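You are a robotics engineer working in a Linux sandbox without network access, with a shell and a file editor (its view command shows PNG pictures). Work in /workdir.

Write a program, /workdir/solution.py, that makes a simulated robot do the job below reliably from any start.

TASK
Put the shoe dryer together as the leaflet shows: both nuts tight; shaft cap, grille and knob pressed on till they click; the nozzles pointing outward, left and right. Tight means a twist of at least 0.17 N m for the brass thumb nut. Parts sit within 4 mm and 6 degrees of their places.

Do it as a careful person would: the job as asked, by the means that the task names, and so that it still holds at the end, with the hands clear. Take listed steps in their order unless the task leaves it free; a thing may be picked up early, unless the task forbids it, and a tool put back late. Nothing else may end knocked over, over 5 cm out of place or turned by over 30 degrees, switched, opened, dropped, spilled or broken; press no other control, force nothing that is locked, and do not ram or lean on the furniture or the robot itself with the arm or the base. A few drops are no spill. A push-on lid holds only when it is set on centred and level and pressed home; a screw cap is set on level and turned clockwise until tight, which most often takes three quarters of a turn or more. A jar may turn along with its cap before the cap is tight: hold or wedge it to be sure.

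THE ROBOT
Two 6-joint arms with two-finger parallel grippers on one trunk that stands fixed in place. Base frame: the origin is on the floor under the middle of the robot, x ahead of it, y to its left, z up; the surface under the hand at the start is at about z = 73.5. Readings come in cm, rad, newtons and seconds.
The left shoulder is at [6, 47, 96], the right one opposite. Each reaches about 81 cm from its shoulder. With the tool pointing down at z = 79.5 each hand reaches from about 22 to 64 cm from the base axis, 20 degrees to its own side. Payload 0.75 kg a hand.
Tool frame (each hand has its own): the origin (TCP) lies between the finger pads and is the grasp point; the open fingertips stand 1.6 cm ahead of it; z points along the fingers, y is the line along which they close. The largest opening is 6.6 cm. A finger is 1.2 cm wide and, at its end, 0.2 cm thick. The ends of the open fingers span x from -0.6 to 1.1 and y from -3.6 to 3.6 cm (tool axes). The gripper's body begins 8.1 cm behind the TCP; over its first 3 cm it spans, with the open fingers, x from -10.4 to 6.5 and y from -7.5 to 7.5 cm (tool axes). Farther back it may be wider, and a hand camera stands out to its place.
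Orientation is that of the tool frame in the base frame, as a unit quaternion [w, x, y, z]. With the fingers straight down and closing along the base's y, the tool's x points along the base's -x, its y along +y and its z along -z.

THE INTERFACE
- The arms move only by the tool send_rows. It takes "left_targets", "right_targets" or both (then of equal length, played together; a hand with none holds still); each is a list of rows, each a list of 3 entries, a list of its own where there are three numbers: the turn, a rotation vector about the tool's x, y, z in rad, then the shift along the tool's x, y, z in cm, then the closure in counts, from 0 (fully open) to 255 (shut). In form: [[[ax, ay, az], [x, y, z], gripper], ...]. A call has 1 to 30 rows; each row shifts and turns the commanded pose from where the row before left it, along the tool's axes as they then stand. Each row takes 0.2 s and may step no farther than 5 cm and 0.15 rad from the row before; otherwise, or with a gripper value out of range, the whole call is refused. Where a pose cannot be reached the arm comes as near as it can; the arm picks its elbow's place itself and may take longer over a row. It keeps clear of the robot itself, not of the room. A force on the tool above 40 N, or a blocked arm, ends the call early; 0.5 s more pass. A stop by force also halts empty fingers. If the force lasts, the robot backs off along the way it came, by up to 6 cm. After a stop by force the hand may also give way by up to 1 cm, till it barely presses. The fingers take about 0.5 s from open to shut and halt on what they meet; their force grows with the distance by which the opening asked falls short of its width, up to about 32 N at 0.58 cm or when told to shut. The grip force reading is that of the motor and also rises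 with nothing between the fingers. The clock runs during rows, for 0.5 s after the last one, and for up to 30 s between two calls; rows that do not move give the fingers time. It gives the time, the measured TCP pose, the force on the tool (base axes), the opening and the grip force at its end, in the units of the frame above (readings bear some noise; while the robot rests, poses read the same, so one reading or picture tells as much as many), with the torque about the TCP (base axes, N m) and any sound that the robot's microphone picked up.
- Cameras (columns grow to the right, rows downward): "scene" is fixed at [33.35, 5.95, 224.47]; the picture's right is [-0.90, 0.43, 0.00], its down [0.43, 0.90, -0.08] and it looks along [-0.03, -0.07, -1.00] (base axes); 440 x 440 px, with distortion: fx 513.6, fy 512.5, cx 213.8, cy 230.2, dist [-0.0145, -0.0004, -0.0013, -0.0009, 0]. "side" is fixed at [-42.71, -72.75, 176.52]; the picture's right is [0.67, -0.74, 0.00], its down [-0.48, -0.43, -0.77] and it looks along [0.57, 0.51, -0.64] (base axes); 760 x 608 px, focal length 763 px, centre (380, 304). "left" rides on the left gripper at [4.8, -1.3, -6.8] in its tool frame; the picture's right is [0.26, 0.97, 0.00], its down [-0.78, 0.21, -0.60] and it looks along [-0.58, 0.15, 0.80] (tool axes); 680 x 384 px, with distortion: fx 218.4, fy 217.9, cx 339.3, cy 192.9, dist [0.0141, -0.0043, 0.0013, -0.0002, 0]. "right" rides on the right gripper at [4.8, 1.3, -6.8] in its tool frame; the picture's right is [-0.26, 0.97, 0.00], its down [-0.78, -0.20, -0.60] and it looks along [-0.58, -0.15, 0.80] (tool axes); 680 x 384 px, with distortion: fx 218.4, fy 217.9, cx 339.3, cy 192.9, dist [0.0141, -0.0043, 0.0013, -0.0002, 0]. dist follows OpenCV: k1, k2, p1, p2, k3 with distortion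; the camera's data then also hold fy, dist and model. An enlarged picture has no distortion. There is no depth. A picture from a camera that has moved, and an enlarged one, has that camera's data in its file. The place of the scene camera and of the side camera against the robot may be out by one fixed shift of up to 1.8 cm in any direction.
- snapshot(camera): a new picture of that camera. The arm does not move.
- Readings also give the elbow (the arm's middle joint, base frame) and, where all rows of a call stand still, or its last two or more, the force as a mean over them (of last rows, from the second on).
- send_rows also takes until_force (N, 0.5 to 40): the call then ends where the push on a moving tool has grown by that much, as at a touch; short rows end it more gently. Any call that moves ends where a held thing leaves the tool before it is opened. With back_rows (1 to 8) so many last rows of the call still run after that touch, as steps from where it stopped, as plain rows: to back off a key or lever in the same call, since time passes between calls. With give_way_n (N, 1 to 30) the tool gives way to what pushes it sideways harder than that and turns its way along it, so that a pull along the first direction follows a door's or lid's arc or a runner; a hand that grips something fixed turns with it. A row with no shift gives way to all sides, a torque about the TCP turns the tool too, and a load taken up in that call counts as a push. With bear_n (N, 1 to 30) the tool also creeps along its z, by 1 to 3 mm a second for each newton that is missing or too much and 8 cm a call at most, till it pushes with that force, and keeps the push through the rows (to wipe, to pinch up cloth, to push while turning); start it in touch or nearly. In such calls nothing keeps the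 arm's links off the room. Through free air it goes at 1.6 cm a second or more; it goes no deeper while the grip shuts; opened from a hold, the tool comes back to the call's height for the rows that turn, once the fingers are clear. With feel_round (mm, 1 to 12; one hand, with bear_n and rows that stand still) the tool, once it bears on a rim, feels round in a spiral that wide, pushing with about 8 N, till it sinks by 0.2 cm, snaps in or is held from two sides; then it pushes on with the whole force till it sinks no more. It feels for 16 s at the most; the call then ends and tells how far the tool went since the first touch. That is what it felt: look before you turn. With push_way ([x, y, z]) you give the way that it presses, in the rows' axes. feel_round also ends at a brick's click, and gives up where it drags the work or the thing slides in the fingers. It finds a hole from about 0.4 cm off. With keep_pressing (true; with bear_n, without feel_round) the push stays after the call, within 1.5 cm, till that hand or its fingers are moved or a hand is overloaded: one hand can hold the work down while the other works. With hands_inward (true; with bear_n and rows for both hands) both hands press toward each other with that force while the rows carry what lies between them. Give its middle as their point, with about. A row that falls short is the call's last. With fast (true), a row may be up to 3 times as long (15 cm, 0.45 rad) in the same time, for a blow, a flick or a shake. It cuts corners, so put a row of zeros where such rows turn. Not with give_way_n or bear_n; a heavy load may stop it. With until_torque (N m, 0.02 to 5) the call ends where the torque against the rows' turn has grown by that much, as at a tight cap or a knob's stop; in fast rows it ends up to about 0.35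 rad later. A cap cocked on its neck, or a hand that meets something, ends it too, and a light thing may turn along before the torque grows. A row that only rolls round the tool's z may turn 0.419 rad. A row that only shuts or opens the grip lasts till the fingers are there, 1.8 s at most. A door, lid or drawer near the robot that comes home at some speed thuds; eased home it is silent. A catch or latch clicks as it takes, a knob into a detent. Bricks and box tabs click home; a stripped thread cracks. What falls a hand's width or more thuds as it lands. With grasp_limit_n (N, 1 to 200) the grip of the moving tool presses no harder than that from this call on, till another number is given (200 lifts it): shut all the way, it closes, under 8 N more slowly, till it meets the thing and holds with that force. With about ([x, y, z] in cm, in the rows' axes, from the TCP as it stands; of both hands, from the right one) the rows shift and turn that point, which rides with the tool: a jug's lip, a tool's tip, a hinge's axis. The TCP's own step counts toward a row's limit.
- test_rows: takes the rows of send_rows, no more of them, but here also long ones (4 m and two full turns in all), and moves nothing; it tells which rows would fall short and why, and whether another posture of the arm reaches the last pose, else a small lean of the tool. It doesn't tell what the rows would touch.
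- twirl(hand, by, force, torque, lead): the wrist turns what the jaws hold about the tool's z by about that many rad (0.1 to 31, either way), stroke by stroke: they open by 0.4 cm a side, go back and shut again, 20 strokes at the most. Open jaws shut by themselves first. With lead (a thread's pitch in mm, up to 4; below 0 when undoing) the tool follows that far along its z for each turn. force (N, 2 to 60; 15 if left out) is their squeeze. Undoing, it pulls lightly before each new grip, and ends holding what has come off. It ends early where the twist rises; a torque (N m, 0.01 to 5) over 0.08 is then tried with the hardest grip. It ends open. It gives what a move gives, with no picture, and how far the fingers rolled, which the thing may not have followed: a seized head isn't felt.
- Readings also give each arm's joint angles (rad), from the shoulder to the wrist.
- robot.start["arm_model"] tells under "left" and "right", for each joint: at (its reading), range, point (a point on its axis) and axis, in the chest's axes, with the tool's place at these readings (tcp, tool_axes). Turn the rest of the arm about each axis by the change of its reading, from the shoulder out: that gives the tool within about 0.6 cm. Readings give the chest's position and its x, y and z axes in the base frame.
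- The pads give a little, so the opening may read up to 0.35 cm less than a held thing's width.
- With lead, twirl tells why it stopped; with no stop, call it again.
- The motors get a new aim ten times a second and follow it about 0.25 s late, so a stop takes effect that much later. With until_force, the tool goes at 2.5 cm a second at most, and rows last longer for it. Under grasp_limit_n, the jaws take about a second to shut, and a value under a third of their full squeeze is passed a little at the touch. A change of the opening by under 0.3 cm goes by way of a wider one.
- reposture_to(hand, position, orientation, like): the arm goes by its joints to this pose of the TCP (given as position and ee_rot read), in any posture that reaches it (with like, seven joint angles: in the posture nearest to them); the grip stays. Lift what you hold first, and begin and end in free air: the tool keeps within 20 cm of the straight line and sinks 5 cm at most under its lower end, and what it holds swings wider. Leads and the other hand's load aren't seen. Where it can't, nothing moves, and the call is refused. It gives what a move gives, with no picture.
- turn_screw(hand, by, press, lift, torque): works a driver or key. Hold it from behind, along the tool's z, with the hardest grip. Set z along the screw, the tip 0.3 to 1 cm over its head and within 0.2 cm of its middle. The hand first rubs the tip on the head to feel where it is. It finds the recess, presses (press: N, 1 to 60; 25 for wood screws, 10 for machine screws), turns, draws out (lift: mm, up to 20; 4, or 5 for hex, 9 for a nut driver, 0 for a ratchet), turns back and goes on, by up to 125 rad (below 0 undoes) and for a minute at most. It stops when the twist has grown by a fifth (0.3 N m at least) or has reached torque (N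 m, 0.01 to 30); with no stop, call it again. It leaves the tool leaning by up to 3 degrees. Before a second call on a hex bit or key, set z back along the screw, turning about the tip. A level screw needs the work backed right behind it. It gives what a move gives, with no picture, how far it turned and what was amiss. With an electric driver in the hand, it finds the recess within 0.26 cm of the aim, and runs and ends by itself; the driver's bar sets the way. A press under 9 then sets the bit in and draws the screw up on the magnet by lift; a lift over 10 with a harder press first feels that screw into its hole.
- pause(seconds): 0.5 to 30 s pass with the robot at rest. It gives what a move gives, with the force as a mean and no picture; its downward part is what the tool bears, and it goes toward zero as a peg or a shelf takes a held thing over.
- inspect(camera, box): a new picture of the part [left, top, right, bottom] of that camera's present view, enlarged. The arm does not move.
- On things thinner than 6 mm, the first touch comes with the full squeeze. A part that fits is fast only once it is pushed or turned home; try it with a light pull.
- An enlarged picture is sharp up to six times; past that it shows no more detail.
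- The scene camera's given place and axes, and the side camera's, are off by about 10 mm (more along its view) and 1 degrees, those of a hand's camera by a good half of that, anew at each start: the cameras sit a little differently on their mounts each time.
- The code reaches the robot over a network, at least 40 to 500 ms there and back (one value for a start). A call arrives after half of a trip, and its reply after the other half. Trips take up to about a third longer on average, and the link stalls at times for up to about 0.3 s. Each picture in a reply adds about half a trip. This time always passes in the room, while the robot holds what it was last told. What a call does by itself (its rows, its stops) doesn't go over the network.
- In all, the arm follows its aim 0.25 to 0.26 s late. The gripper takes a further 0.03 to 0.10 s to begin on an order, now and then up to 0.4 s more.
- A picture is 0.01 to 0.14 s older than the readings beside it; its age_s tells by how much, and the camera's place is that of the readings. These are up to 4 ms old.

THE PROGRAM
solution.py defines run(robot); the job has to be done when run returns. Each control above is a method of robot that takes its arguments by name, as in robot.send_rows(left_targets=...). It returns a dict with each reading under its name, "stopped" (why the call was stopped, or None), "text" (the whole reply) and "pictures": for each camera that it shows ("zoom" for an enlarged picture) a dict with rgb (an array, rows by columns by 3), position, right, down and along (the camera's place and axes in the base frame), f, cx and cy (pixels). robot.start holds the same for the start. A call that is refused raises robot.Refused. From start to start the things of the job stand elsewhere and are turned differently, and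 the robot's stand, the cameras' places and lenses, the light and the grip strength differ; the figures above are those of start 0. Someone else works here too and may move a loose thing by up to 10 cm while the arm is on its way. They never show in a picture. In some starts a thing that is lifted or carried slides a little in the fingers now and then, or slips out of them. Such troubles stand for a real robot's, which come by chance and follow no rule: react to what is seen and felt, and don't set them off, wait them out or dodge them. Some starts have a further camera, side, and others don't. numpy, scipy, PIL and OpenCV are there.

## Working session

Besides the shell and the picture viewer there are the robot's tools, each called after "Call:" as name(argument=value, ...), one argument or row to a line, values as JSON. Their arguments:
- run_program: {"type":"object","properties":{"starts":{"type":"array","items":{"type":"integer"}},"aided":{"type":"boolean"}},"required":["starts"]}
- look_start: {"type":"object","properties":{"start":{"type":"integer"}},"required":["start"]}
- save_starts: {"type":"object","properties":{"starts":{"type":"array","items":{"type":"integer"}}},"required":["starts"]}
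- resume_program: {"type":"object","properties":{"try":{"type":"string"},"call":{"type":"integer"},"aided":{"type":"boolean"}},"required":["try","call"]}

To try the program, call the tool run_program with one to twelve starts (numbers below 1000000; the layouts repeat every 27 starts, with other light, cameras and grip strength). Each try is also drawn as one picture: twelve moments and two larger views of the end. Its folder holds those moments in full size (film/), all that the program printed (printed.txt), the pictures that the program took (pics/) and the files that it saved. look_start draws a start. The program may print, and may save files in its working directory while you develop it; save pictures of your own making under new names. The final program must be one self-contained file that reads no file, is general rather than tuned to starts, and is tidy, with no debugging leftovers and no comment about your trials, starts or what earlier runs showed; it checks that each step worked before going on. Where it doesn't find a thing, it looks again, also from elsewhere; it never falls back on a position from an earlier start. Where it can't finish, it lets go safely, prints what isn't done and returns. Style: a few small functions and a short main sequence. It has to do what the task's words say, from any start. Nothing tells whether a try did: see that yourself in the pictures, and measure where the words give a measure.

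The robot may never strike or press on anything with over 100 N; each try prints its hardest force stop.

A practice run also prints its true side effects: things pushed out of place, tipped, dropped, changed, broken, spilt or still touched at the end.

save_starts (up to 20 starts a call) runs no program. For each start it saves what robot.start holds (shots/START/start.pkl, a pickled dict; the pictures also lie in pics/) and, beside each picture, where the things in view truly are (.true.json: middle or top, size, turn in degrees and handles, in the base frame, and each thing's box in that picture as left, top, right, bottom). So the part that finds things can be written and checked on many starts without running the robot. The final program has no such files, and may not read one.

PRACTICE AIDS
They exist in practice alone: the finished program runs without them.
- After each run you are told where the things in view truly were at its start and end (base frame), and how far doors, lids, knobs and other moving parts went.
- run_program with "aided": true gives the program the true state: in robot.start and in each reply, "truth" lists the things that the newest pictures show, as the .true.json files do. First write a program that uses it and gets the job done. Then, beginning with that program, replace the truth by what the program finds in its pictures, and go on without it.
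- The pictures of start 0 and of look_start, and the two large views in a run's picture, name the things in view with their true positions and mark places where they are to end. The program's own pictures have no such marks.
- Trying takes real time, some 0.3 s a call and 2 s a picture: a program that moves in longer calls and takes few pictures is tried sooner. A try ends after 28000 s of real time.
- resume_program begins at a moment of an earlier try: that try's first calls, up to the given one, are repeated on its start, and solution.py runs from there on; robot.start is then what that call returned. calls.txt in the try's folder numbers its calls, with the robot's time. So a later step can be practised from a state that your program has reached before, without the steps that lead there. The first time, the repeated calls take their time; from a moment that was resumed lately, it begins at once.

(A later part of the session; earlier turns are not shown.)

```bash
cd /workdir; cat src/e_arm.py; cat src/g_plan.py
```

```text
# ---------------------------------------------------------------- moving and looking

OPEN = 6.6
STIFFNESS = np.array([300, 320, 170, 65, 65, 65]) * 100
STRIDE = np.array([3.5, 3.5, 4, 4, 4, 5.5]) * DEG


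class Trouble(Exception):
    """A step that did not work out; lost is a thing whose place is no longer known."""

    def __init__(self, text, lost=None):
        super().__init__(text)
        self.lost = lost


def closure_for(width):
    return round(255 * float(np.clip(1 - width / OPEN, 0, 1)))


def steps_between(a, b, size):
    count = max(1, math.ceil(np.max(np.abs(b - a) / size)))
    return [a + (b - a) * k / count for k in range(1, count + 1)]


def line(start, end, spacing):
    step = offset(end, start)
    count = max(1, math.ceil(norm(step[:3]) / spacing), math.ceil(norm(step[3:]) / 0.14))
    return [nudged(start, step * k / count, start[:3, 3]) for k in range(1, count + 1)]


def zoom_box(view, middle, radius):
    """The part of a view that holds a ball, or None where enlarging gains little."""
    half = max(radius * view.f / max(view.local(middle)[2], 1), view.size[1] / 12) * view.size / view.size[1]
    if half[1] > 0.4 * view.size[1]:
        return None
    at = np.clip(view.pixels(middle), half, view.size - 1 - half)
    return [int(v) for v in np.round(np.r_[at - half, at + half])]


class Arm:
    """One arm. Poses given to it and by it are true ones; joint angles are as read."""

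    def __init__(self, robot, side, calibration, bench):
        self.robot, self.side, self.calibration, self.bench = robot, side, calibration, bench
        self.chain, self.lens = calibration.chains[side], robot.start["pictures"][side]
        self.lag, self.stiction = np.zeros(6), np.array([0.13, 1.2, 0.3, 0.15, 0.22, 0.15]) * DEG
        self.closure, self.load, self.held, self.match, self.snapped = 0, None, None, 0.0, False
        self.note(robot.start)

    def note(self, reply):
        self.reply = reply
        self.q = self.chain.joints(read_pose(reply, self.side))
        self.width = reply[self.side + "_grip_width"]
        self.force = np.array(reply[self.side + "_contact_force"])
        self.twist = -np.dot(reply[self.side + "_moment"], self.chain.tool(self.q)[:3, 2])
        for sound in re.findall("snap|click|pop", " ".join(re.findall("heard:.*", reply["text"]))):
            self.snapped = sound != "pop"
            self.bench.hear(self.snapped, self.tool()[:3, 3])
        if self.load:
            self.load.T = self.tool() @ self.held

    def tool(self, q=None):
        q = self.q if q is None else q
        return self.chain.tool(q + self.calibration.errors(self.side, q))

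    def joints_for(self, T):
        q = self.chain.joints(T)
        return q - self.calibration.errors(self.side, q - self.calibration.errors(self.side, q))

    def send(self, aims, **options):
        """Send the commanded poses that follow the present one as rows."""
        rows, last = [], self.chain.tool(self.q + self.lag)
        for aim in aims:
            for T in line(last, aim, 4.5):
                step, last = inv(last) @ T, T
                rows.append([turn_of(step[:3, :3]).tolist(), step[:3, 3].tolist(), self.closure])
        for k in range(0, len(rows), 30):
            if self.play_rows(rows[k:k + 30], **options):
                break
        return self.reply["stopped"]

    def play_rows(self, rows, **options):
        self.note(self.robot.send_rows(**{self.side + "_targets": rows}, **options))
        if self.load and self.width < min(0.7 * GRIPS[self.load.kind].width - 0.4, 2.0):
            thing, self.load, self.lag = self.load, None, np.zeros(6)
            raise Trouble(f"the {thing.kind} is not in the fingers", thing)
        return self.reply["stopped"]

    def play(self, q):
        """How far each joint's aim has to lead before friction lets it follow."""
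        lever = norm(self.chain.links(q)[1][:2] - self.chain.shoulder[:2])
        return self.stiction * (1, 0.23 + 0.0154 * lever, 1, 1, 1, 1)

    def follow(self, path, **options):
        """Go through these joint angles, leading each joint by its play."""
        lag, last, run, aims = self.lag, self.q, np.zeros(6), [self.chain.tool(self.q + self.lag)]
        for q in path:
            run, play = np.where(run * (q - last) >= 0, run, 0) + q - last, self.play(q)
            lag = lag.clip(-play, play)
            lag = lag + (np.sign(run) * play - lag) * np.clip(abs(run) / (0.12 * DEG) - 0.3, 0, 1)
            aims.append(self.chain.tool(q + lag))
            last = q
        stopped = self.send(aims[1:], **options)
        if stopped and "row's line" not in self.reply["text"]:
            self.lag = np.zeros(6)
        elif stopped:
            way = unit(aims[-1][:3, 3] - aims[-2][:3, 3])
            here = self.chain.tool(self.q)[:3, 3]
            aim = min(aims[1:], key=lambda T: norm(T[:3, 3] - here))
            self.lag = self.chain.joints(shifted(aim, way * (way @ (here - aim[:3, 3])))) - self.q
        else:
            reversed_ = (abs(run) > 1.5 * DEG) & (self.lag * np.sign(run) < -0.6 * play)
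            self.stiction += 0.15 * reversed_ * np.clip((last - self.q) * np.sign(run), -self.stiction, 0.5 * DEG)
            self.lag = np.where(abs(run) > DEG, lag, np.clip(last + lag - self.q, -play, play))
        return stopped

    def lead(self, change):
        """Change the joints' aims by this much."""
        aim = self.q + self.lag + change
        self.lag = np.zeros(6) if self.send([self.chain.tool(aim)]) else aim - self.q

    def nudge(self, step, pivot):
        self.lead(self.joints_for(nudged(self.tool(), step, pivot)) - self.joints_for(self.tool()))

    def bear(self, force, point):
        """One step toward bearing on a point of the tool with this force and no other."""
        self.lead(0.7 * self.chain.levers(self.q, point) @ (self.force - force) / STIFFNESS)

    def relax(self):
        self.lead(-self.lag)

    def glide(self, T, spacing=2.0, **options):
        return self.follow([self.joints_for(P) for P in line(self.tool(), T, spacing)], **options)

    def swing(self, T):
        return self.follow(steps_between(self.q, self.joints_for(T), STRIDE))

    def pivoted(self, q, point, place):
        """These joint angles, with the wrist bent to bring a point of the tool over a place."""
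        levers = self.chain.levers(q, point)[3:5, :2]
        return q + np.r_[0, 0, 0, np.linalg.solve(levers.T, (place - carry(self.tool(q), point))[:2]), 0]

    def sweep(self, spin, point, place, **options):
        """Turn the last joint to this angle while the wrist keeps a point of the tool over a place."""
        path = steps_between(self.q, np.r_[self.q[:5], spin], 0.131)
        return self.follow([self.pivoted(q, point, place) for q in path], **options)

    def ease(self, T, force):
        """Go straight to T unless something holds the tool back; tell how far is left."""
        for _ in range(4):
            before = norm((T - self.tool())[:3, 3])
            stopped = self.glide(T, 0.5, until_force=force)
            left = norm((T - self.tool())[:3, 3])
            print("   ease", round(before, 2), "left", round(left, 2), self.force, str(stopped)[:40])  #dbg
            if left < 0.2 or stopped and before - left < 0.25:
                break
        return left

    def grip(self, width):
        self.closure = closure_for(width)
        self.play_rows([[[0, 0, 0], [0, 0, 0], self.closure]] * 2)

    def hulls(self, q):
        """Solids that stand for the hand and the arm."""
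        elbow, wrist, tool = self.chain.links(q)
        hulls = [hull.moved(tool) for hull in finger_hulls(self.width, 0.5) + PALM_HULLS]
        for a, b in ((self.chain.shoulder, elbow), (elbow, wrist)):
            hulls += rod(5, -4, norm(b - a) + 4).moved(pose(a, between(UP, b - a))).hulls
        return hulls

    def camera(self):
        return self.calibration.camera(self.side, self.q)

    def look(self, middle=None, radius=None, kind=View):
        """The hand camera's whole view, or the enlarged part round a ball."""
        height, width = self.lens["rgb"].shape[:2]
        box = None if middle is None else zoom_box(Lens(self.lens, self.camera()), middle, radius)
        picture = self.robot.inspect(camera=self.side, box=box or [0, 0, width, height])["pictures"]["zoom"]
        fingers = finger_hulls(self.width + 0.3 * bool(self.load), 0.1)
        return kind(picture, self.camera(), [hull.moved(self.tool()) for hull in fingers])

    def find_fingers(self):
        """Measure how the camera sits on the hand."""
        for radius, reach, depths in ((99, 1.5, np.arange(-5, 6) * 0.5), (3.5, 0.2, [0])):
            shape, tool = finger_edges(self.width), self.tool()
            view = self.look(carry(tool, (0, 0, 1)), radius)
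            view.blockers = []
            fits = [locate(shape, [view], shifted(tool, d * view.camera[:3, 2]), doubt(0.6, 0.8), reach) for d in depths]
            fit = refine(shape, [view], max(fits, key=lambda f: f.score).T, tool, doubt(0.6, 0.8))
            print(self.side, "fingers", round(fit.score, 2), offset(fit.T, tool, (0, 0, 1.6))[:3])  #dbg
            if fit.score < 0.66:
                return False
            self.calibration.see_fingers(self.side, view, fit)
        return True


# ---------------------------------------------------------------- planning grips

Grip = collections.namedtuple("Grip", "width heights depth floor aside", defaults=[0.38])
GRIPS = {  # what is pinched: its width, the heights to pinch at, how far out on the pads, the tips' lowest height
    "fan": Grip(5.4, [1.0], 0.9, 0.2),
    "cap": Grip(1.4, [0.75], 1.15, 0.25),
    "filter": Grip(0.8, [4.1], 0.8, 3.0),
    "pot": Grip(4.0, [2.9], 0.6, 1.5),
    "lid": Grip(5.1, [0.2], 1.45, 0.0),
    "nut": Grip(2.38, [1.1], 0.85, 0.25, 0.3),
    "grille": Grip(5.6, [0.95], 1.25, 0.58),
    "knob": Grip(2.4, [0.95], 1.1, 0.42),
    "long tube": Grip(3.4, [10.3, 8.0, 5.0, 11.6], 0.6, 1.0),
    "short tube": Grip(3.4, [4.6, 2.6, 5.6], 0.6, 0.8),
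    "nozzle": Grip(3.44, [1.6, 2.5], 0.7, 0.25),
}
SPOUT = pose((1.9, 0, 5.6), about_y(63 * DEG))
PADS, TIPS, LENS = np.array([(0.3, 0, 1.05), (0.385, 0, 1.6), (4.8, 0, -6.8)])
THREAD = 0.6
WALL, STUB = Grip(0.4, [5.0], 0.6, 3.0), Grip(2.6, [1.5], 0.8, 0.65)
ROUND = ("fan", "cap", "pot", "nut", "grille", "knob", "long tube", "short tube")
TIPPY = {"filter": 15, "nozzle": 6}
SNAPPING = ("cap", "grille", "knob")
TOP_HEAVY = ("nozzle", "long tube", "short tube")
DOWNWARD = about_y(math.pi)


class Thing:
    """A thing on the bench; slot is where it has been fitted, fast whether it clicked or is tight."""

    def __init__(self, kind, T):
        self.kind, self.shape, self.T = kind, SHAPES[kind], T
        self.slot, self.fast, self.turned = None, False, 0.0

    def hulls(self, T=None):
        return [hull.moved(self.T if T is None else T) for hull in self.shape.hulls]

    def middle(self):
        return carry(self.T, self.shape.middle)


class Terrain:
    """A height map of the bench, widened by growing margins, and tool poses that led to trouble."""

    CELL, LOW, SIZE = 0.2, np.array([-4, -95]), np.array([520, 950])
    MARGINS = (0, 0.2, 0.4, 0.8, 1.2, 1.8, 2.6, 3.6)

    def __init__(self, ground, hulls, failed=()):
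        top, self.failed = ground.copy(), failed
        for hull in hulls:
            (i0, j0), (i1, j1) = self.cells(hull.corners.min(0)), self.cells(hull.corners.max(0)) + 1
            xy = self.LOW + self.CELL * (np.stack(np.mgrid[i0:i1, j0:j1], -1) + 0.5)
            planes = hull.planes[hull.planes[:, 2] > 0.05]
            roof = (-(xy @ planes[:, :2].T + planes[:, 3] - 0.1 * norm(planes[:, :2], axis=1)) / planes[:, 2]).min(-1)
            covered = np.zeros(roof.shape, np.uint8)
            cv2.fillConvexPoly(covered, cv2.convexHull((self.cells(hull.corners) - (i0, j0))[:, ::-1].astype(np.int32)), 1)
            np.maximum(top[i0:i1, j0:j1], np.minimum(roof, hull.corners[:, 2].max()) * covered, out=top[i0:i1, j0:j1])
        self.levels = [top]
        for k in range(1, round(self.MARGINS[-1] / self.CELL) + 1):
            top = cv2.dilate(top, cv2.getStructuringElement(cv2.MORPH_CROSS if k % 2 else cv2.MORPH_RECT, (3, 3)))
            if round(k * self.CELL, 1) in self.MARGINS:
                self.levels.append(top)

    @classmethod
    def cells(cls, points):
        return np.clip(((points[..., :2] - cls.LOW) / cls.CELL).astype(int), 0, cls.SIZE - 1)

    def clearance(self, points):
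        """The level room round each set of points; below zero where one lies in something."""
        index, z = self.cells(points) @ (self.SIZE[1], 1), points[..., 2]
        room = np.full(points.shape[:-2], -1.0)
        for margin, level in zip(self.MARGINS, self.levels):
            room[(z > level.take(index)).all(-1)] = margin
        return room


def carry_all(poses, points):
    return points @ np.swapaxes(poses[..., :3, :3], -1, -2) + poses[..., None, :3, 3]


def opening(kind, slack=None):
    return min(OPEN, GRIPS[kind].width + (slack or (0.7 if kind == "filter" else 1.1)))


def pinch(grip, place, yaw, lean):
    """The tool's pose whose pads meet at place, leaning about the line along which they close."""
    T = pose(place, about_z(yaw) @ about_y(lean) @ DOWNWARD) @ pose((-grip.aside, 0, -grip.depth))
    return shifted(T, UP * max(0, grip.floor - carry(T, hand_points(grip.width)[:12])[:, 2].min()))


@functools.cache
def grips_of(kind):
    """Tool poses in the thing's frame: one row for each way to hold it, one column for each
    turn of the thing that makes no difference."""
    grip, shape = GRIPS[kind], SHAPES[kind]
    leans = np.array([0, 7, 15, 22, 30, 37, 44, 50, 57, 65, 75, 90]) * DEG
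    places, yaws, turns = [(0, 0, z) for z in grip.heights], [0], range(0, 360, 12)
    if kind == "nozzle":
        yaws, turns = np.arange(0, 360, 15) * DEG, [0]
    elif kind == "filter":
        turns = [0, 180]
    elif kind == "lid":
        places, yaws, turns = [(0, k * 4.93, grip.heights[0]) for k in (-1, 1)], [0, math.pi], [0]
    grips = [pinch(grip, place, yaw, lean) for place in places for yaw in yaws for lean in np.r_[leans, -leans[1:]]]
    if kind == "nozzle":
        grips += [pinch(grip, places[0], yaw, a * DEG) for yaw in yaws[::2] for a in range(110, 251, 20)]
        grips += [SPOUT @ pinch(grip._replace(floor=-9), (0, 0, 0), yaw, a * DEG) for yaw in yaws for a in range(-135, 136, 15)
                  if abs(a) > 25 or math.sin(yaw) ** 2 < 0.1]
    skin = np.r_[hand_points(opening(kind, 1.8))[:48], hand_points(grip.width + 0.3)[48:]]
    if kind == "lid":
        grips += [pinch(STUB, (x, y, STUB.heights[0]), math.atan2(y, x) + k * math.pi / 2, lean * DEG)
                  for x, y in SPIGOTS for k in (-1, 1) for lean in range(-50, 51, 10)]
    else:
        grips = [G for G in grips if min(hull.gap(carry(G, skin)).min() for hull in shape.hulls) > 0.15
                 and carry(inv(G), shape.corners)[:, 2].min() > -6]
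    return np.array([[flat(0, 0, 0, a * DEG) @ G for a in turns] for G in grips])


@functools.cache
def drawbacks(kind):
    """A cost for grips that hold less surely, or that spoil the hand camera's view."""
    grips, shape = grips_of(kind), SHAPES[kind]
    if kind == "lid":
        return 2.0 * (abs(grips[..., 0, 3]) < 5)
    if "tube" in kind:
        to_lens = np.min([hull.gap(carry_all(grips, LENS[None]))[..., 0] for hull in shape.hulls], 0)
        foot = inv(grips)[..., :3, 3] - LENS
        return 0.8 * (4.6 - to_lens).clip(0) ** 2 + 9 * np.arctan2(foot[..., 0], foot[..., 2]).clip(0, 0.25)
    if kind != "nozzle":
        return 5 * (kind == "filter") * grips[..., 2, 0].clip(0)
    to_lens = norm(carry_all(inv(grips), shape.corners) - LENS, axis=-1).min(-1)
    fingers = carry_all(grips, hand_points(GRIPS[kind].width)[48:])
    to_fingers = np.min([hull.gap(fingers).min(-1) for hull in shape.hulls], 0)
    by_spout = carry_all(grips, PADS[None])[..., 0, 2] > 4.5
    return by_spout * (3 + 4 * abs(grips[..., 2, 1])) + (4.2 - to_lens).clip(0, 2) + 1.0 * (to_fingers < 0.22)


@functools.cache
def seating_costs(kind):
    """A cost for leaning grips, and for those from which a nozzle hides its seat from the camera."""
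    grips = grips_of(kind)[:, 0]
    slant = np.arccos(unit(carry_all(grips, LENS[None]))[:, 0, 2])
    return np.arccos(-grips[:, 2, 2].clip(-1, 1)) + 3 * (kind == "nozzle") * (1 - slant / (28 * DEG)).clip(0)


def rests_of(kind):
    """Attitudes in which a thing can be set down."""
    turns = [flat(0, 0, 0, a * DEG) for a in (range(0, 360, 45) if kind in ("nozzle", "filter", "lid") else [0])]
    downs = FALLEN[kind][:2] if kind == "nozzle" else []
    return turns + [T @ pose(axes=between(np.array(down), -UP)) for T in turns for down in downs]


def backed(T, distance):
    return T @ pose((0, 0, -distance))


def crowding(tools, terrain, width):
    """A cost for the hand's nearness to things; infinite where it is blocked, or its way out is."""
    skin = hand_points(width)
    points = carry_all(tools, np.r_[skin, skin[skin[:, 2] < -14][::2] - (0, 0, 6)])
    points[..., 24:, 2] -= 0.4
    room = terrain.clearance(points)
    return np.where(room < 0.2, np.inf, 1.5 / (room + 0.1).clip(0.1))


def efforts(chain, tools, terrain, width):
    """What it costs to go to these tool poses; infinite where they are out of reach or blocked."""
    cost = chain.strain(tools) + 2.5 * (1 + tools[..., 2, 2]).clip(0) ** 0.5
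    some = np.isfinite(cost)
    near = tools[some]
    cost[some] += 0.4 * (chain.strain(raised(near, 3)).clip(0, 9) + chain.strain(backed(near, 5)).clip(0, 9))
    if terrain is not None:
        cost[some] += np.where(terrain.clearance(chain.forearm(near)) < 2.6, np.inf, crowding(near, terrain, width))
        for T in terrain.failed:
            unlike = ((near - T) ** 2)[:, :3, :3].sum((1, 2))
            cost[some] += 4 * np.exp(-unlike / 0.3) * (norm((near - T)[:, :3, 3], axis=1) < 7)
    return cost


def best_turns(chain, kind, T, terrain, extra=0):
    """For each grip of a thing at T: its least cost and the tool's pose for that."""
    tools = T @ grips_of(kind)
    cost = efforts(chain, tools, terrain, opening(kind)) + extra + drawbacks(kind)
    return cost.min(1), tools[np.arange(len(tools)), cost.argmin(1)]
```

```bash
cd /workdir; grep -n "wrench\|stroke\|TIGHT" runs/033_start97/log.txt | sed -n 1,140p | cut -c1-130
```

```text
609:TIGHTEN left 2.7 3.9000000000000012 [ 0. -0. -1.]
617:   stroke 0.0 twist 0.03 idle -0.0 [-0.8  1.2  2.4] 2.31 None
621:   stroke 3.8 twist 0.08 idle -0.02 [1.1 1.4 3.5] 2.31 None
625:   stroke 7.6 twist 0.05 idle -0.02 [ 3.8 -2.2 -1.1] 2.33 None
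629:   stroke 11.4 twist 0.03 idle 0.02 [-3.   3.8  0.7] 2.34 None
633:   stroke 15.2 twist 0.05 idle 0.02 [ 1.2 -0.9  2.4] 2.32 None
637:   stroke 19.0 twist 0.02 idle 0.03 [-0.5  2.7  1.2] 2.32 None
641:   stroke 22.8 twist 0.02 idle 0.04 [-1.4  2.6  0.4] 2.35 None
645:   stroke 26.5 twist 0.0 idle -0.0 [-1.3  2.5  0.8] 2.31 None
649:   stroke 30.3 twist 0.01 idle 0.03 [-0.6  2.5  1.4] 2.28 None
653:   stroke 34.1 twist 0.01 idle 0.04 [1.8 0.5 0.1] 2.32 None
657:   stroke 37.9 twist -0.19 idle 0.04 [-1.2  1.6  2.5] 2.33 stopped in row 5 (left hand): the torque grew by the amount asked; 
658:    wrench -1.79 twist -0.14 idle 0.04 [ 1.9 -1.6  4.7] 2.31
662:   stroke 38.4 twist -0.08 idle 0.02 [-0.9  0.5  0.2] 2.39 stopped in row 2 (left hand): the torque grew by the amount asked; 
663:    wrench -2.225 twist -0.04 idle 0.02 [ 0.  -0.1 -0.2] 2.38
664:    wrench -2.151 twist 0.23 idle 0.02 [ 1.3 -0.9  0.5] 2.42
665:    wrench -2.102 twist 0.18 idle 0.02 [0.  0.3 0. ] 2.39
666:    wrench -2.044 twist 0.13 idle 0.02 [-1.4  1.9 -0.2] 2.39
670:   stroke 38.6 twist -0.05 idle -0.03 [ 0.8 -0.5  0.7] 2.32 stopped in row 2 (left hand): the torque grew by the amount asked;
671:    wrench -2.236 twist -0.03 idle -0.03 [ 1.3 -1.2  1.7] 2.33
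672:    wrench -2.161 twist 0.31 idle -0.03 [ 0.1 -0.8  1.5] 2.35
677:  TIGHT 2 38.7 [-0.04 -0.03  0.07]
723:TIGHTEN left 2.7 3.9000000000000012 [ 0. -0. -1.]
731:   stroke 0.0 twist 0.05 idle 0.01 [-0.2  2.9  4.8] 2.4 None
735:   stroke 3.8 twist 0.05 idle 0.05 [-1.7  3.3  6. ] 2.33 None
739:   stroke 7.6 twist 0.02 idle 0.02 [-1.9  1.2  0.5] 2.31 None
743:   stroke 11.4 twist 0.01 idle -0.0 [ 0.9 -0.6 -3.9] 2.33 None
747:   stroke 15.2 twist 0.01 idle 0.02 [1.8 2.9 3.5] 2.29 None
751:   stroke 18.9 twist 0.03 idle 0.04 [-1.2  1.   0.2] 2.31 None
755:   stroke 22.7 twist 0.04 idle 0.01 [1.7 0.5 1. ] 2.31 None
759:   stroke 26.5 twist 0.02 idle 0.02 [-0.9  2.5  1.2] 2.36 None
763:   stroke 30.3 twist -0.01 idle 0.0 [-0.9  2.   0. ] 2.33 None
767:   stroke 34.1 twist 0.01 idle 0.05 [-0.4  1.6 -0.2] 2.3 None
771:   stroke 37.9 twist -0.21 idle 0.01 [ 0.  -0.9  2. ] 2.3 stopped in row 5 (left hand): the torque grew by the amount asked; t
772:    wrench -1.741 twist -0.12 idle 0.01 [1.  0.1 1.8] 2.29
776:   stroke 38.4 twist -0.05 idle 0.03 [ 2.6 -2.4 -0.1] 2.34 stopped in row 3 (left hand): the torque grew by the amount asked; 
777:    wrench -2.202 twist -0.05 idle 0.03 [ 1.8 -0.9  1. ] 2.34
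781:   stroke 38.4 twist -0.22 idle 0.0 [-0.6 -1.  -0.7] 2.35 stopped in row 2 (left hand): the torque grew by the amount asked; t
782:    wrench -2.218 twist -0.11 idle 0.0 [ 0.7 -0.4  1.8] 2.31
786:   stroke 38.5 twist -0.26 idle -0.03 [ 0.8 -1.1 -0.2] 2.34 stopped in row 2 (left hand): the torque grew by the amount asked;
787:    wrench -2.206 twist -0.17 idle -0.03 [ 1.5 -1.7  0.4] 2.33
791:   stroke 38.5 twist -0.1 idle 0.01 [-0.8  0.4  0.3] 2.35 stopped in row 3 (left hand): the torque grew by the amount asked; t
792:    wrench -2.178 twist -0.06 idle 0.01 [0.8 1.  0.1] 2.31
793:    wrench -2.108 twist 0.31 idle 0.01 [ 0.3  0.9 -0.5] 2.35
797:   stroke 38.6 twist -0.12 idle 0.04 [ 0.7 -1.9  1.5] 2.32 stopped in row 3 (left hand): the torque grew by the amount asked; 
798:    wrench -2.162 twist -0.13 idle 0.04 [-0.4  1.4 -2.2] 2.32
802:   stroke 38.7 twist -0.13 idle 0.03 [1.3 0.7 1.2] 2.29 stopped in row 3 (left hand): the torque grew by the amount asked; the
803:    wrench -2.167 twist -0.11 idle 0.03 [ 0.1  0.4 -0.7] 2.3
807:   stroke 38.8 twist -0.16 idle -0.0 [-0.2  0.7 -0.1] 2.32 stopped in row 3 (left hand): the torque grew by the amount asked; 
808:    wrench -2.168 twist -0.1 idle -0.0 [ 0.4 -2.   0.7] 2.3
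812:   stroke 38.9 twist -0.23 idle -0.05 [ 0.4 -1.   1.6] 2.32 stopped in row 3 (left hand): the torque grew by the amount asked;
813:    wrench -2.166 twist -0.19 idle -0.05 [ 1.  -1.5 -0.8] 2.31
817:   stroke 39.0 twist -0.15 idle 0.01 [ 0.4  0.5 -0.1] 2.31 stopped in row 3 (left hand): the torque grew by the amount asked; 
818:    wrench -2.127 twist -0.15 idle 0.01 [ 0.7 -1.3  0.6] 2.28
826:  TIGHT 0 39.1 [-0.01 -0.16  0.11]
843:TIGHTEN left 2.7 3.9000000000000004 [ 0. -0. -1.]
853:   stroke 39.1 twist -0.11 idle 0.02 [-1.2  1.6  0.9] 2.39 stopped in row 2 (left hand): the torque grew by the amount asked; 
854:    wrench -1.287 twist -0.09 idle 0.02 [-0.7 -0.1  1.7] 2.38
858:   stroke 39.1 twist -0.05 idle -0.03 [-0.4  1.3 -0.4] 2.39 stopped in row 2 (left hand): the torque grew by the amount asked;
859:    wrench -1.315 twist -0.0 idle -0.03 [-0.2  1.7 -0.5] 2.38
860:    wrench -1.233 twist 0.19 idle -0.03 [ 0.2 -0.9 -0.5] 2.4
861:    wrench -1.187 twist 0.15 idle -0.03 [ 0.2 -2.4  0. ] 2.4
862:    wrench -1.128 twist 0.11 idle -0.03 [ 0.5 -0.8  2.7] 2.38
863:    wrench -1.019 twist 0.02 idle -0.03 [-0.1  1.1 -0.1] 2.37
867:   stroke 39.5 twist -0.07 idle -0.0 [-0.4  0.2  0.2] 2.4 stopped in row 2 (left hand): the torque grew by the amount asked; t
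868:    wrench -1.313 twist -0.04 idle -0.0 [-0.7  1.1 -0.4] 2.36
869:    wrench -1.231 twist 0.19 idle -0.0 [-0.9 -0.3  0.5] 2.39
870:    wrench -1.178 twist 0.19 idle -0.0 [ 0.  -0.1  1.4] 2.38
871:    wrench -1.124 twist 0.1 idle -0.0 [ 0.7 -0.1  1.5] 2.38
875:   stroke 39.7 twist -0.05 idle 0.04 [-1.6  1.8 -0.1] 2.38 stopped in row 2 (left hand): the torque grew by the amount asked; 
876:    wrench -1.301 twist -0.04 idle 0.04 [-1.1  1.5  0.5] 2.37
877:    wrench -1.226 twist 0.17 idle 0.04 [0.1 0.  0.4] 2.39
878:    wrench -1.172 twist 0.13 idle 0.04 [-0.2 -0.9  0.8] 2.41
879:    wrench -1.066 twist 0.09 idle 0.04 [-0.2 -0.2  0.1] 2.39
880:    wrench -0.969 twist 0.01 idle 0.04 [1.5 0.2 1.1] 2.35
884:   stroke 40.0 twist -0.08 idle -0.02 [-0.7  2.2  0.3] 2.31 stopped in row 7 (left hand): the torque grew by the amount asked;
885:    wrench -0.806 twist -0.06 idle -0.02 [-1.   1.3  0.4] 2.29
889:   stroke 40.6 twist -0.05 idle 0.0 [-1.3  0.4 -0.2] 2.39 stopped in row 2 (left hand): the torque grew by the amount asked; t
890:    wrench -1.318 twist -0.06 idle 0.0 [-0.7  0.2 -0.1] 2.35
894:   stroke 40.6 twist -0.06 idle 0.02 [-0.7  0.3 -0.1] 2.37 stopped in row 2 (left hand): the torque grew by the amount asked; 
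895:    wrench -1.309 twist 0.02 idle 0.02 [ 1.8 -2.1  0.6] 2.38
896:    wrench -1.223 twist 0.17 idle 0.02 [-1.5  0.9  0.4] 2.41
897:    wrench -1.171 twist 0.15 idle 0.02 [ 0.5 -1.3  1.6] 2.41
898:    wrench -1.127 twist 0.14 idle 0.02 [ 0.3 -0.1 -0.2] 2.41
899:    wrench -1.02 twist 0.08 idle 0.02 [0.3 0.4 1.1] 2.39
903:   stroke 40.9 twist 0.0 idle -0.0 [-0.5 -0.3  0.1] 2.35 stopped in row 2 (left hand): the torque grew by the amount asked; th
904:    wrench -1.322 twist -0.02 idle -0.0 [-1.2  0.4 -0.9] 2.34
905:    wrench -1.241 twist 0.24 idle -0.0 [-0.2 -0.7 -0.1] 2.39
906:    wrench -1.19 twist 0.14 idle -0.0 [ 0.7 -1.1  0.8] 2.4
910:   stroke 41.0 twist -0.03 idle -0.01 [-0.1  0.  -0.6] 2.39 stopped in row 2 (left hand): the torque grew by the amount asked;
911:    wrench -1.321 twist -0.01 idle -0.01 [ 1.6 -1.4  0.7] 2.39
912:    wrench -1.243 twist 0.19 idle -0.01 [ 0.2 -0.7  1.3] 2.37
913:    wrench -1.19 twist 0.2 idle -0.01 [ 0.5 -0.2  0.5] 2.4
914:    wrench -1.138 twist 0.11 idle -0.01 [ 1.4 -1.8  0.6] 2.4
918:   stroke 41.2 twist -0.07 idle -0.01 [ 0.4  0.7 -0.3] 2.34 stopped in row 2 (left hand): the torque grew by the amount asked;
919:    wrench -1.326 twist -0.01 idle -0.01 [1.6 0.4 0.9] 2.35
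920:    wrench -1.264 twist 0.26 idle -0.01 [ 2.  -1.7  1.1] 2.37
921:    wrench -1.203 twist 0.22 idle -0.01 [-0.2  0.1 -0.4] 2.38
922:    wrench -1.153 twist 0.16 idle -0.01 [-0.5  0.7 -0.8] 2.38
926:   stroke 41.4 twist -0.06 idle 0.01 [-1.8  0.8 -1. ] 2.37 stopped in row 2 (left hand): the torque grew by the amount asked; 
927:    wrench -1.292 twist -0.03 idle 0.01 [-0.9  1.1  0.5] 2.37
928:    wrench -1.217 twist 0.2 idle 0.01 [ 0.2 -1.3 -0.3] 2.38
929:    wrench -1.168 twist 0.17 idle 0.01 [-0.3 -2.4 -2.5] 2.4
930:    wrench -1.115 twist 0.17 idle 0.01 [-0.2  0.4 -3.4] 2.37
931:    wrench -1.056 twist 0.06 idle 0.01 [ 0.8 -0.9  1.1] 2.36
935:   stroke 41.7 twist -0.07 idle 0.02 [-1.4  1.7  0.2] 2.38 stopped in row 2 (left hand): the torque grew by the amount asked; 
936:    wrench -1.313 twist -0.05 idle 0.02 [-0.8  1.6 -1.4] 2.37
937:    wrench -1.234 twist 0.19 idle 0.02 [ 0.1 -1.1  5. ] 2.4
938:    wrench -1.189 twist 0.17 idle 0.02 [1.  0.1 0.5] 2.39
939:    wrench -1.134 twist 0.12 idle 0.02 [-0.1  0.1  1.3] 2.39
940:    wrench -1.026 twist 0.03 idle 0.02 [-0.1 -0.3  0.7] 2.37
944:   stroke 42.0 twist -0.03 idle -0.0 [-0.9  2.   0.2] 2.35 stopped in row 2 (left hand): the torque grew by the amount asked; 
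945:    wrench -1.32 twist -0.02 idle -0.0 [-1.3  1.4  0.7] 2.35
946:    wrench -1.253 twist 0.24 idle -0.0 [-0.9  1.   2.1] 2.34
947:    wrench -1.201 twist 0.22 idle -0.0 [-0.8 -1.1  0.9] 2.35
948:    wrench -1.145 twist 0.18 idle -0.0 [-0.3  0.5  0.5] 2.41
949:    wrench -1.097 twist 0.1 idle -0.0 [-0.1  0.7  0.6] 2.39
953:   stroke 42.2 twist -0.03 idle 0.01 [0.6 0.  2.1] 2.34 stopped in row 2 (left hand): the torque grew by the amount asked; the
954:    wrench -1.33 twist -0.0 idle 0.01 [ 0.6 -0.8  1.8] 2.34
955:    wrench -1.257 twist 0.2 idle 0.01 [0.2 0.  3. ] 2.38
956:    wrench -1.207 twist 0.14 idle 0.01 [-0.3  1.   0.1] 2.39
957:    wrench -1.101 twist 0.17 idle 0.01 [0.4 0.4 2. ] 2.39
958:    wrench -1.047 twist 0.15 idle 0.01 [-0.2 -0.4 -0.4] 2.38
962:   stroke 42.5 twist -0.08 idle -0.01 [0.7 1.4 0.4] 2.35 stopped in row 2 (left hand): the torque grew by the amount asked; th
963:    wrench -1.323 twist -0.01 idle -0.01 [ 0.4 -0.8  1.7] 2.35
964:    wrench -1.246 twist 0.2 idle -0.01 [-1.7  2.5  0.2] 2.38
965:    wrench -1.195 twist 0.22 idle -0.01 [-0.6  1.7  1.9] 2.39
966:    wrench -1.146 twist 0.18 idle -0.01 [0.1 0.5 0.6] 2.41
967:    wrench -1.095 twist 0.11 idle -0.01 [-0.5  0.8  0.5] 2.41
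971:   stroke 42.8 twist -0.06 idle -0.01 [0.8 0.2 0.9] 2.34 stopped in row 2 (left hand): the torque grew by the amount asked; th
972:    wrench -1.325 twist -0.05 idle -0.01 [ 1.4 -0.4  2.6] 2.32
973:    wrench -1.257 twist 0.21 idle -0.01 [-1.7  2.   0.1] 2.35
974:    wrench -1.2 twist 0.22 idle -0.01 [ 0.3 -0.8  1.5] 2.39
975:    wrench -1.151 twist 0.15 idle -0.01 [ 0.8 -1.4  1.6] 2.38
976:    wrench -1.099 twist 0.14 idle -0.01 [ 0.7 -0.1  1.1] 2.38
977:    wrench -0.997 twist 0.12 idle -0.01 [ 0.5 -0.2  0.7] 2.39
982:  TIGHT 2 43.1 [-0.07 -0.05  0.02]
```

```bash
cd /workdir; cat q2.py; python q2.py '033_start*' | cut -c1-200 | tail -50; cat ed.py; cat exp/full.py; nproc; free -g
```

```text
import re,glob,sys,numpy as np
for f in sorted(glob.glob('runs/%s/log.txt'%sys.argv[1])):
    L=open(f).read(); print('==',f)
    for b in re.findall(r'(?s)TIGHTEN.*?(?:TIGHT \d.*?\n|Trouble.*?\n)',L):
        out=[]
        for s in b.split('   stroke ')[1:]:
            tw=[(float(a),float(t),float(i)) for a,t,i in re.findall(r'wrench (\S+) twist (\S+) idle (\S+)',s)]
            w=float(re.search(r'\] (\S+)',s)[1])
            out.append('E' if w<2.2 else '.' if not tw else '%d/%d'%(100*max(t-max(i,.02) for a,t,i in tw),len(tw)))
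        print(b.splitlines()[0][8:22],' '.join(out),'|',b.splitlines()[-1][:50])
== runs/033_start81/log.txt
right 2.7 3.90 . . . . . . . . . . -11/1 -15/1 -8/1 27/5 28/2 |   TIGHT 2 39.3 [0.15 0.05 0.12]
right 2.7 3.90 . . . . . . . . . . 32/3 -19/1 -11/1 36/2 -12/1 -9/1 35/2 40/2 |   TIGHT 2 39.2 [0.17 0.07 0.17]
== runs/033_start83/log.txt
left 2.7 3.900 . . . . . . . . . . -11/1 -10/1 -9/1 28/6 14/6 -12/1 -14/1 -15/1 -12/1 -15/1 |   TIGHT 0 40.1 [ 0.01  0.   -0.04]
left 2.7 3.900 32/2 -16/1 31/2 -18/1 -13/1 -17/1 -12/1 -18/1 -18/1 -15/1 -17/1 -16/1 -18/1 -13/1 -9/1 -13/1 -13/1 -15/1 -15/1 -21/1 |   TIGHT 0 45.2 [-0.03  0.04  0.05]
left 3.0 3.900 E -9/1 34/2 -14/1 -12/1 -17/1 -18/1 -17/1 -16/1 -15/1 34/2 -8/1 -16/1 -13/1 -8/1 37/2 -21/1 -8/1 -16/1 -16/1 |   TIGHT 0 48.1 [-0.08  0.03  0.14]
left 3.2 3.0 [ 21/5 -10/1 -11/1 -16/1 27/2 -17/1 -17/1 -17/1 -16/1 -18/1 -16/1 -16/1 -17/1 -17/1 -12/1 -13/1 -13/1 -17/1 -22/1 30/2 -15/1 -19/1 -12/1 -17/1 |   TIGHT 0 49.7 [-0.05  0.12  0.11]
left 3.6 3.0 [ E -13/1 -13/1 -10/1 -11/1 -17/1 -11/1 -10/1 -13/1 -13/1 -12/1 -13/1 -15/1 -13/1 -15/1 -11/1 -18/1 -8/1 -13/1 28/2 -12/1 -11/1 -18/1 27/2 |   TIGHT 1 53.6 [-0.08  0.12  0.17]
left 4.2 2.1 [ -9/1 -8/1 -15/1 -12/1 -13/1 -16/1 27/2 -19/1 -16/1 -11/1 -11/1 -13/1 -13/1 -15/1 -13/1 -14/1 -12/1 28/3 -10/1 -15/1 -13/1 -13/1 -18/1 -17/1 -17/1 -13/1 -13/1 -12/1 -11/1 -13/1 |   TIGHT
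left 4.5 2.099 -21/1 -13/1 -16/1 -21/1 -20/1 -23/1 -20/1 -21/1 -18/1 -17/1 -9/1 -10/1 -8/1 -13/1 -16/1 -13/1 -21/1 -24/1 -11/1 -16/1 -15/1 -23/1 -12/1 36/2 -18/1 -15/1 -18/1 -18/1 -13/1 -18/1 |   TIGH
left 5.3 2.099 -18/1 -16/1 -18/1 -15/1 35/2 -19/1 -18/1 -11/1 -21/1 -19/1 -18/1 -16/1 -22/1 -17/1 -19/1 -24/1 -19/1 -18/1 -15/1 -16/1 -19/1 -10/1 -17/1 -20/1 -15/1 -9/1 -13/1 -14/1 -9/1 -9/1 |   TIGHT
left 6.2 2.099 37/2 34/2 |   TIGHT 2 62.2 [0.01 0.2  0.06]
left 2.7 3.900 . . . . . . . . . . -9/1 -9/1 -13/1 -9/1 -15/1 -8/1 -11/1 -12/1 -15/1 28/2 |   TIGHT 1 40.2 [ 0.04 -0.13  0.08]
left 2.7 3.900 -16/1 -14/1 -13/1 -15/1 -19/1 -16/1 -15/1 -20/1 -9/1 -16/1 -16/1 27/2 -15/1 -20/1 -20/1 -13/1 -19/1 -15/1 -16/1 -17/1 |   TIGHT 0 41.7 [-0.03  0.03  0.05]
left 3.0 3.900 -15/1 -10/1 -14/1 -9/1 -12/1 -11/1 -11/1 -9/1 -11/1 -21/1 -12/1 -20/1 22/5 24/5 |   TIGHT 2 44.2 [-0.04  0.09  0.13]
== runs/033_start86/log.txt
right 3.0 3.90 . . . . . . . . . . -8/1 -16/1 27/2 -13/1 -19/1 32/2 -18/1 38/2 36/2 |   TIGHT 2 40.8 [ 0.02  0.04 -0.02]
right 2.7 3.90 . . . . . . . . . . 26/5 -16/1 -8/1 -10/1 -11/1 35/2 -11/1 -16/1 32/2 -13/1 |   TIGHT 0 41.6 [0.14 0.07 0.02]
right 2.7 3.90 37/2 38/2 |   TIGHT 2 41.8 [ 0.07 -0.05  0.09]
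== runs/033_start88/log.txt
left 2.7 3.900 . . . . . . . . . . 28/5 -10/1 -10/1 -9/1 -8/1 30/2 -10/1 -13/1 28/2 -11/1 |   TIGHT 0 41.0 [-0.01 -0.03  0.22]
left 2.8 3.900 27/2 -14/1 31/2 25/5 |   TIGHT 2 41.6 [-0.06  0.04  0.14]
left 2.7 3.900 . . . . . . . . . . -9/1 -13/1 -9/1 -13/1 26/5 -16/1 -13/1 28/2 31/2 |   TIGHT 2 40.9 [-0.02 -0.07  0.13]
== runs/033_start91/log.txt
left 2.8 3.900 . . . . . . . . . . 29/6 20/5 |   TIGHT 2 38.9 [-0.01 -0.1   0.08]
left 2.7 3.900 . . . . . . . . . . -9/1 26/3 28/2 |   TIGHT 2 39.6 [ 0.01 -0.06 -0.03]
== runs/033_start94/log.txt
left 2.7 3.900 . . . . . . . . . . -9/1 -12/1 -12/1 28/3 26/2 |   TIGHT 2 40.0 [ 0.06 -0.14  0.21]
left 2.7 3.900 . . . . . . . . . . -9/1 27/2 E E . 34/2 . 27/2 28/2 |   TIGHT 2 52.7 [ 0.04 -0.03  0.15]
== runs/033_start95/log.txt
right 2.7 3.90 . . . . . . . . . . -8/1 -16/1 -11/1 -9/1 -9/1 -12/1 -8/1 28/8 -12/1 -15/1 |   TIGHT 0 40.2 [-0.05 -0.09 -0.12]
right 2.7 3.90 -8/1 -11/1 -11/1 -10/1 -9/1 -10/1 -15/1 -10/1 34/2 -19/1 -18/1 -11/1 -22/1 -10/1 -12/1 -10/1 -8/1 28/2 -10/1 -10/1 |   TIGHT 0 44.8 [-0.11 -0.15  0.04]
right 3.0 3.90 35/2 -10/1 38/2 -11/1 -11/1 -9/1 -11/1 -9/1 -11/1 -10/1 -12/1 31/2 -10/1 -17/1 -11/1 37/2 -13/1 -8/1 -9/1 -10/1 |   TIGHT 0 45.7 [-0.13 -0.1  -0.04]
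right 3.2 3.0  -11/1 -20/1 -12/1 -11/1 32/2 -10/1 -12/1 37/2 -12/1 -9/1 -19/1 -10/1 -18/1 -21/1 -10/1 -8/1 -9/1 -11/1 -10/1 -9/1 -10/1 -12/1 34/2 -11/1 |   TIGHT 0 47.3 [-0.2  -0.14  0.02]
right 3.5 3.0  -10/1 32/2 16/4 -12/1 26/6 -11/1 30/2 18/6 26/2 -9/1 -10/1 -9/1 -13/1 -10/1 -8/1 20/4 20/5 -12/1 -11/1 20/4 -12/1 -12/1 28/2 -12/1 |   TIGHT 0 55.7 [-0.17 -0.06  0.06]
right 4.1 2.1  35/2 E |   TIGHT 0 57.5 [-0.11 -0.05  0.03]
right 4.5 2.09 -20/1 -12/1 -21/1 -10/1 -20/1 -12/1 -17/1 30/2 -11/1 35/2 -20/1 -18/1 -10/1 -15/1 -19/1 -9/1 -13/1 38/2 -10/1 -9/1 -12/1 -11/1 -12/1 -9/1 38/2 -9/1 -15/1 -10/1 -15/1 32/2 |   TIGHT 1 64
right 5.3 2.09 -10/1 -11/1 -8/1 37/2 31/2 |   TIGHT 2 66.0 [-0.09 -0.01 -0.03]
right 2.7 3.90 . . . . . . . . . . 30/3 -15/1 -13/1 -12/1 -20/1 -16/1 -18/1 -11/1 -19/1 -13/1 |   TIGHT 0 41.7 [-0.02 -0.09 -0.01]
right 2.7 3.90 -9/1 -13/1 -9/1 34/3 -10/1 -10/1 38/2 -11/1 -13/1 31/2 -11/1 -13/1 -15/1 -9/1 -9/1 35/2 35/2 |   TIGHT 2 44.1 [-0.08 -0.2   0.14]
== runs/033_start97/log.txt
left 2.7 3.900 . . . . . . . . . . -18/1 21/4 28/2 |   TIGHT 2 38.7 [-0.04 -0.03  0.07]
left 2.7 3.900 . . . . . . . . . . -13/1 -8/1 -13/1 -19/1 28/2 -17/1 -14/1 -12/1 -21/1 -17/1 |   TIGHT 0 39.1 [-0.01 -0.16  0.11]
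left 2.7 3.900 -11/1 17/5 17/4 13/5 -8/1 -8/1 15/5 22/3 18/4 24/4 18/5 17/5 22/5 18/5 20/5 20/6 |   TIGHT 2 43.1 [-0.07 -0.05  0.02]
== runs/033_start98/log.txt
left 2.7 3.900 . . . . . . . . . . -13/1 -11/1 -9/1 -11/1 -10/1 -16/1 -12/1 -11/1 34/2 38/2 |   TIGHT 2 39.1 [ 0.05 -0.05  0.17]
left 2.7 3.900 . . . . . . . . . . 27/6 -12/1 -16/1 -15/1 -21/1 -16/1 36/2 -16/1 -18/1 -9/1 |   TIGHT 0 40.1 [ 0.03 -0.06  0.  ]
left 2.7 3.900 -9/1 -10/1 32/2 40/2 |   TIGHT 2 40.8 [-0.04 -0.07 -0.03]
== runs/033_start99/log.txt
def sub(f,*pairs):
    if not f.endswith('.py'): f='/workdir/src/%s.py'%f
    s=open(f).read()
    for a,b in zip(pairs[::2],pairs[1::2]):
        assert s.count(a)==1,(f,a,s.count(a)); s=s.replace(a,b)
    open(f,'w').write(s)
import time
T0=time.time(); _run=run
@logged
def run(robot): _run(Counted(robot))
2
               total        used        free      shared  buff/cache   available
Mem:               3           0           3           0           0           3
Swap:              0           0           0
```

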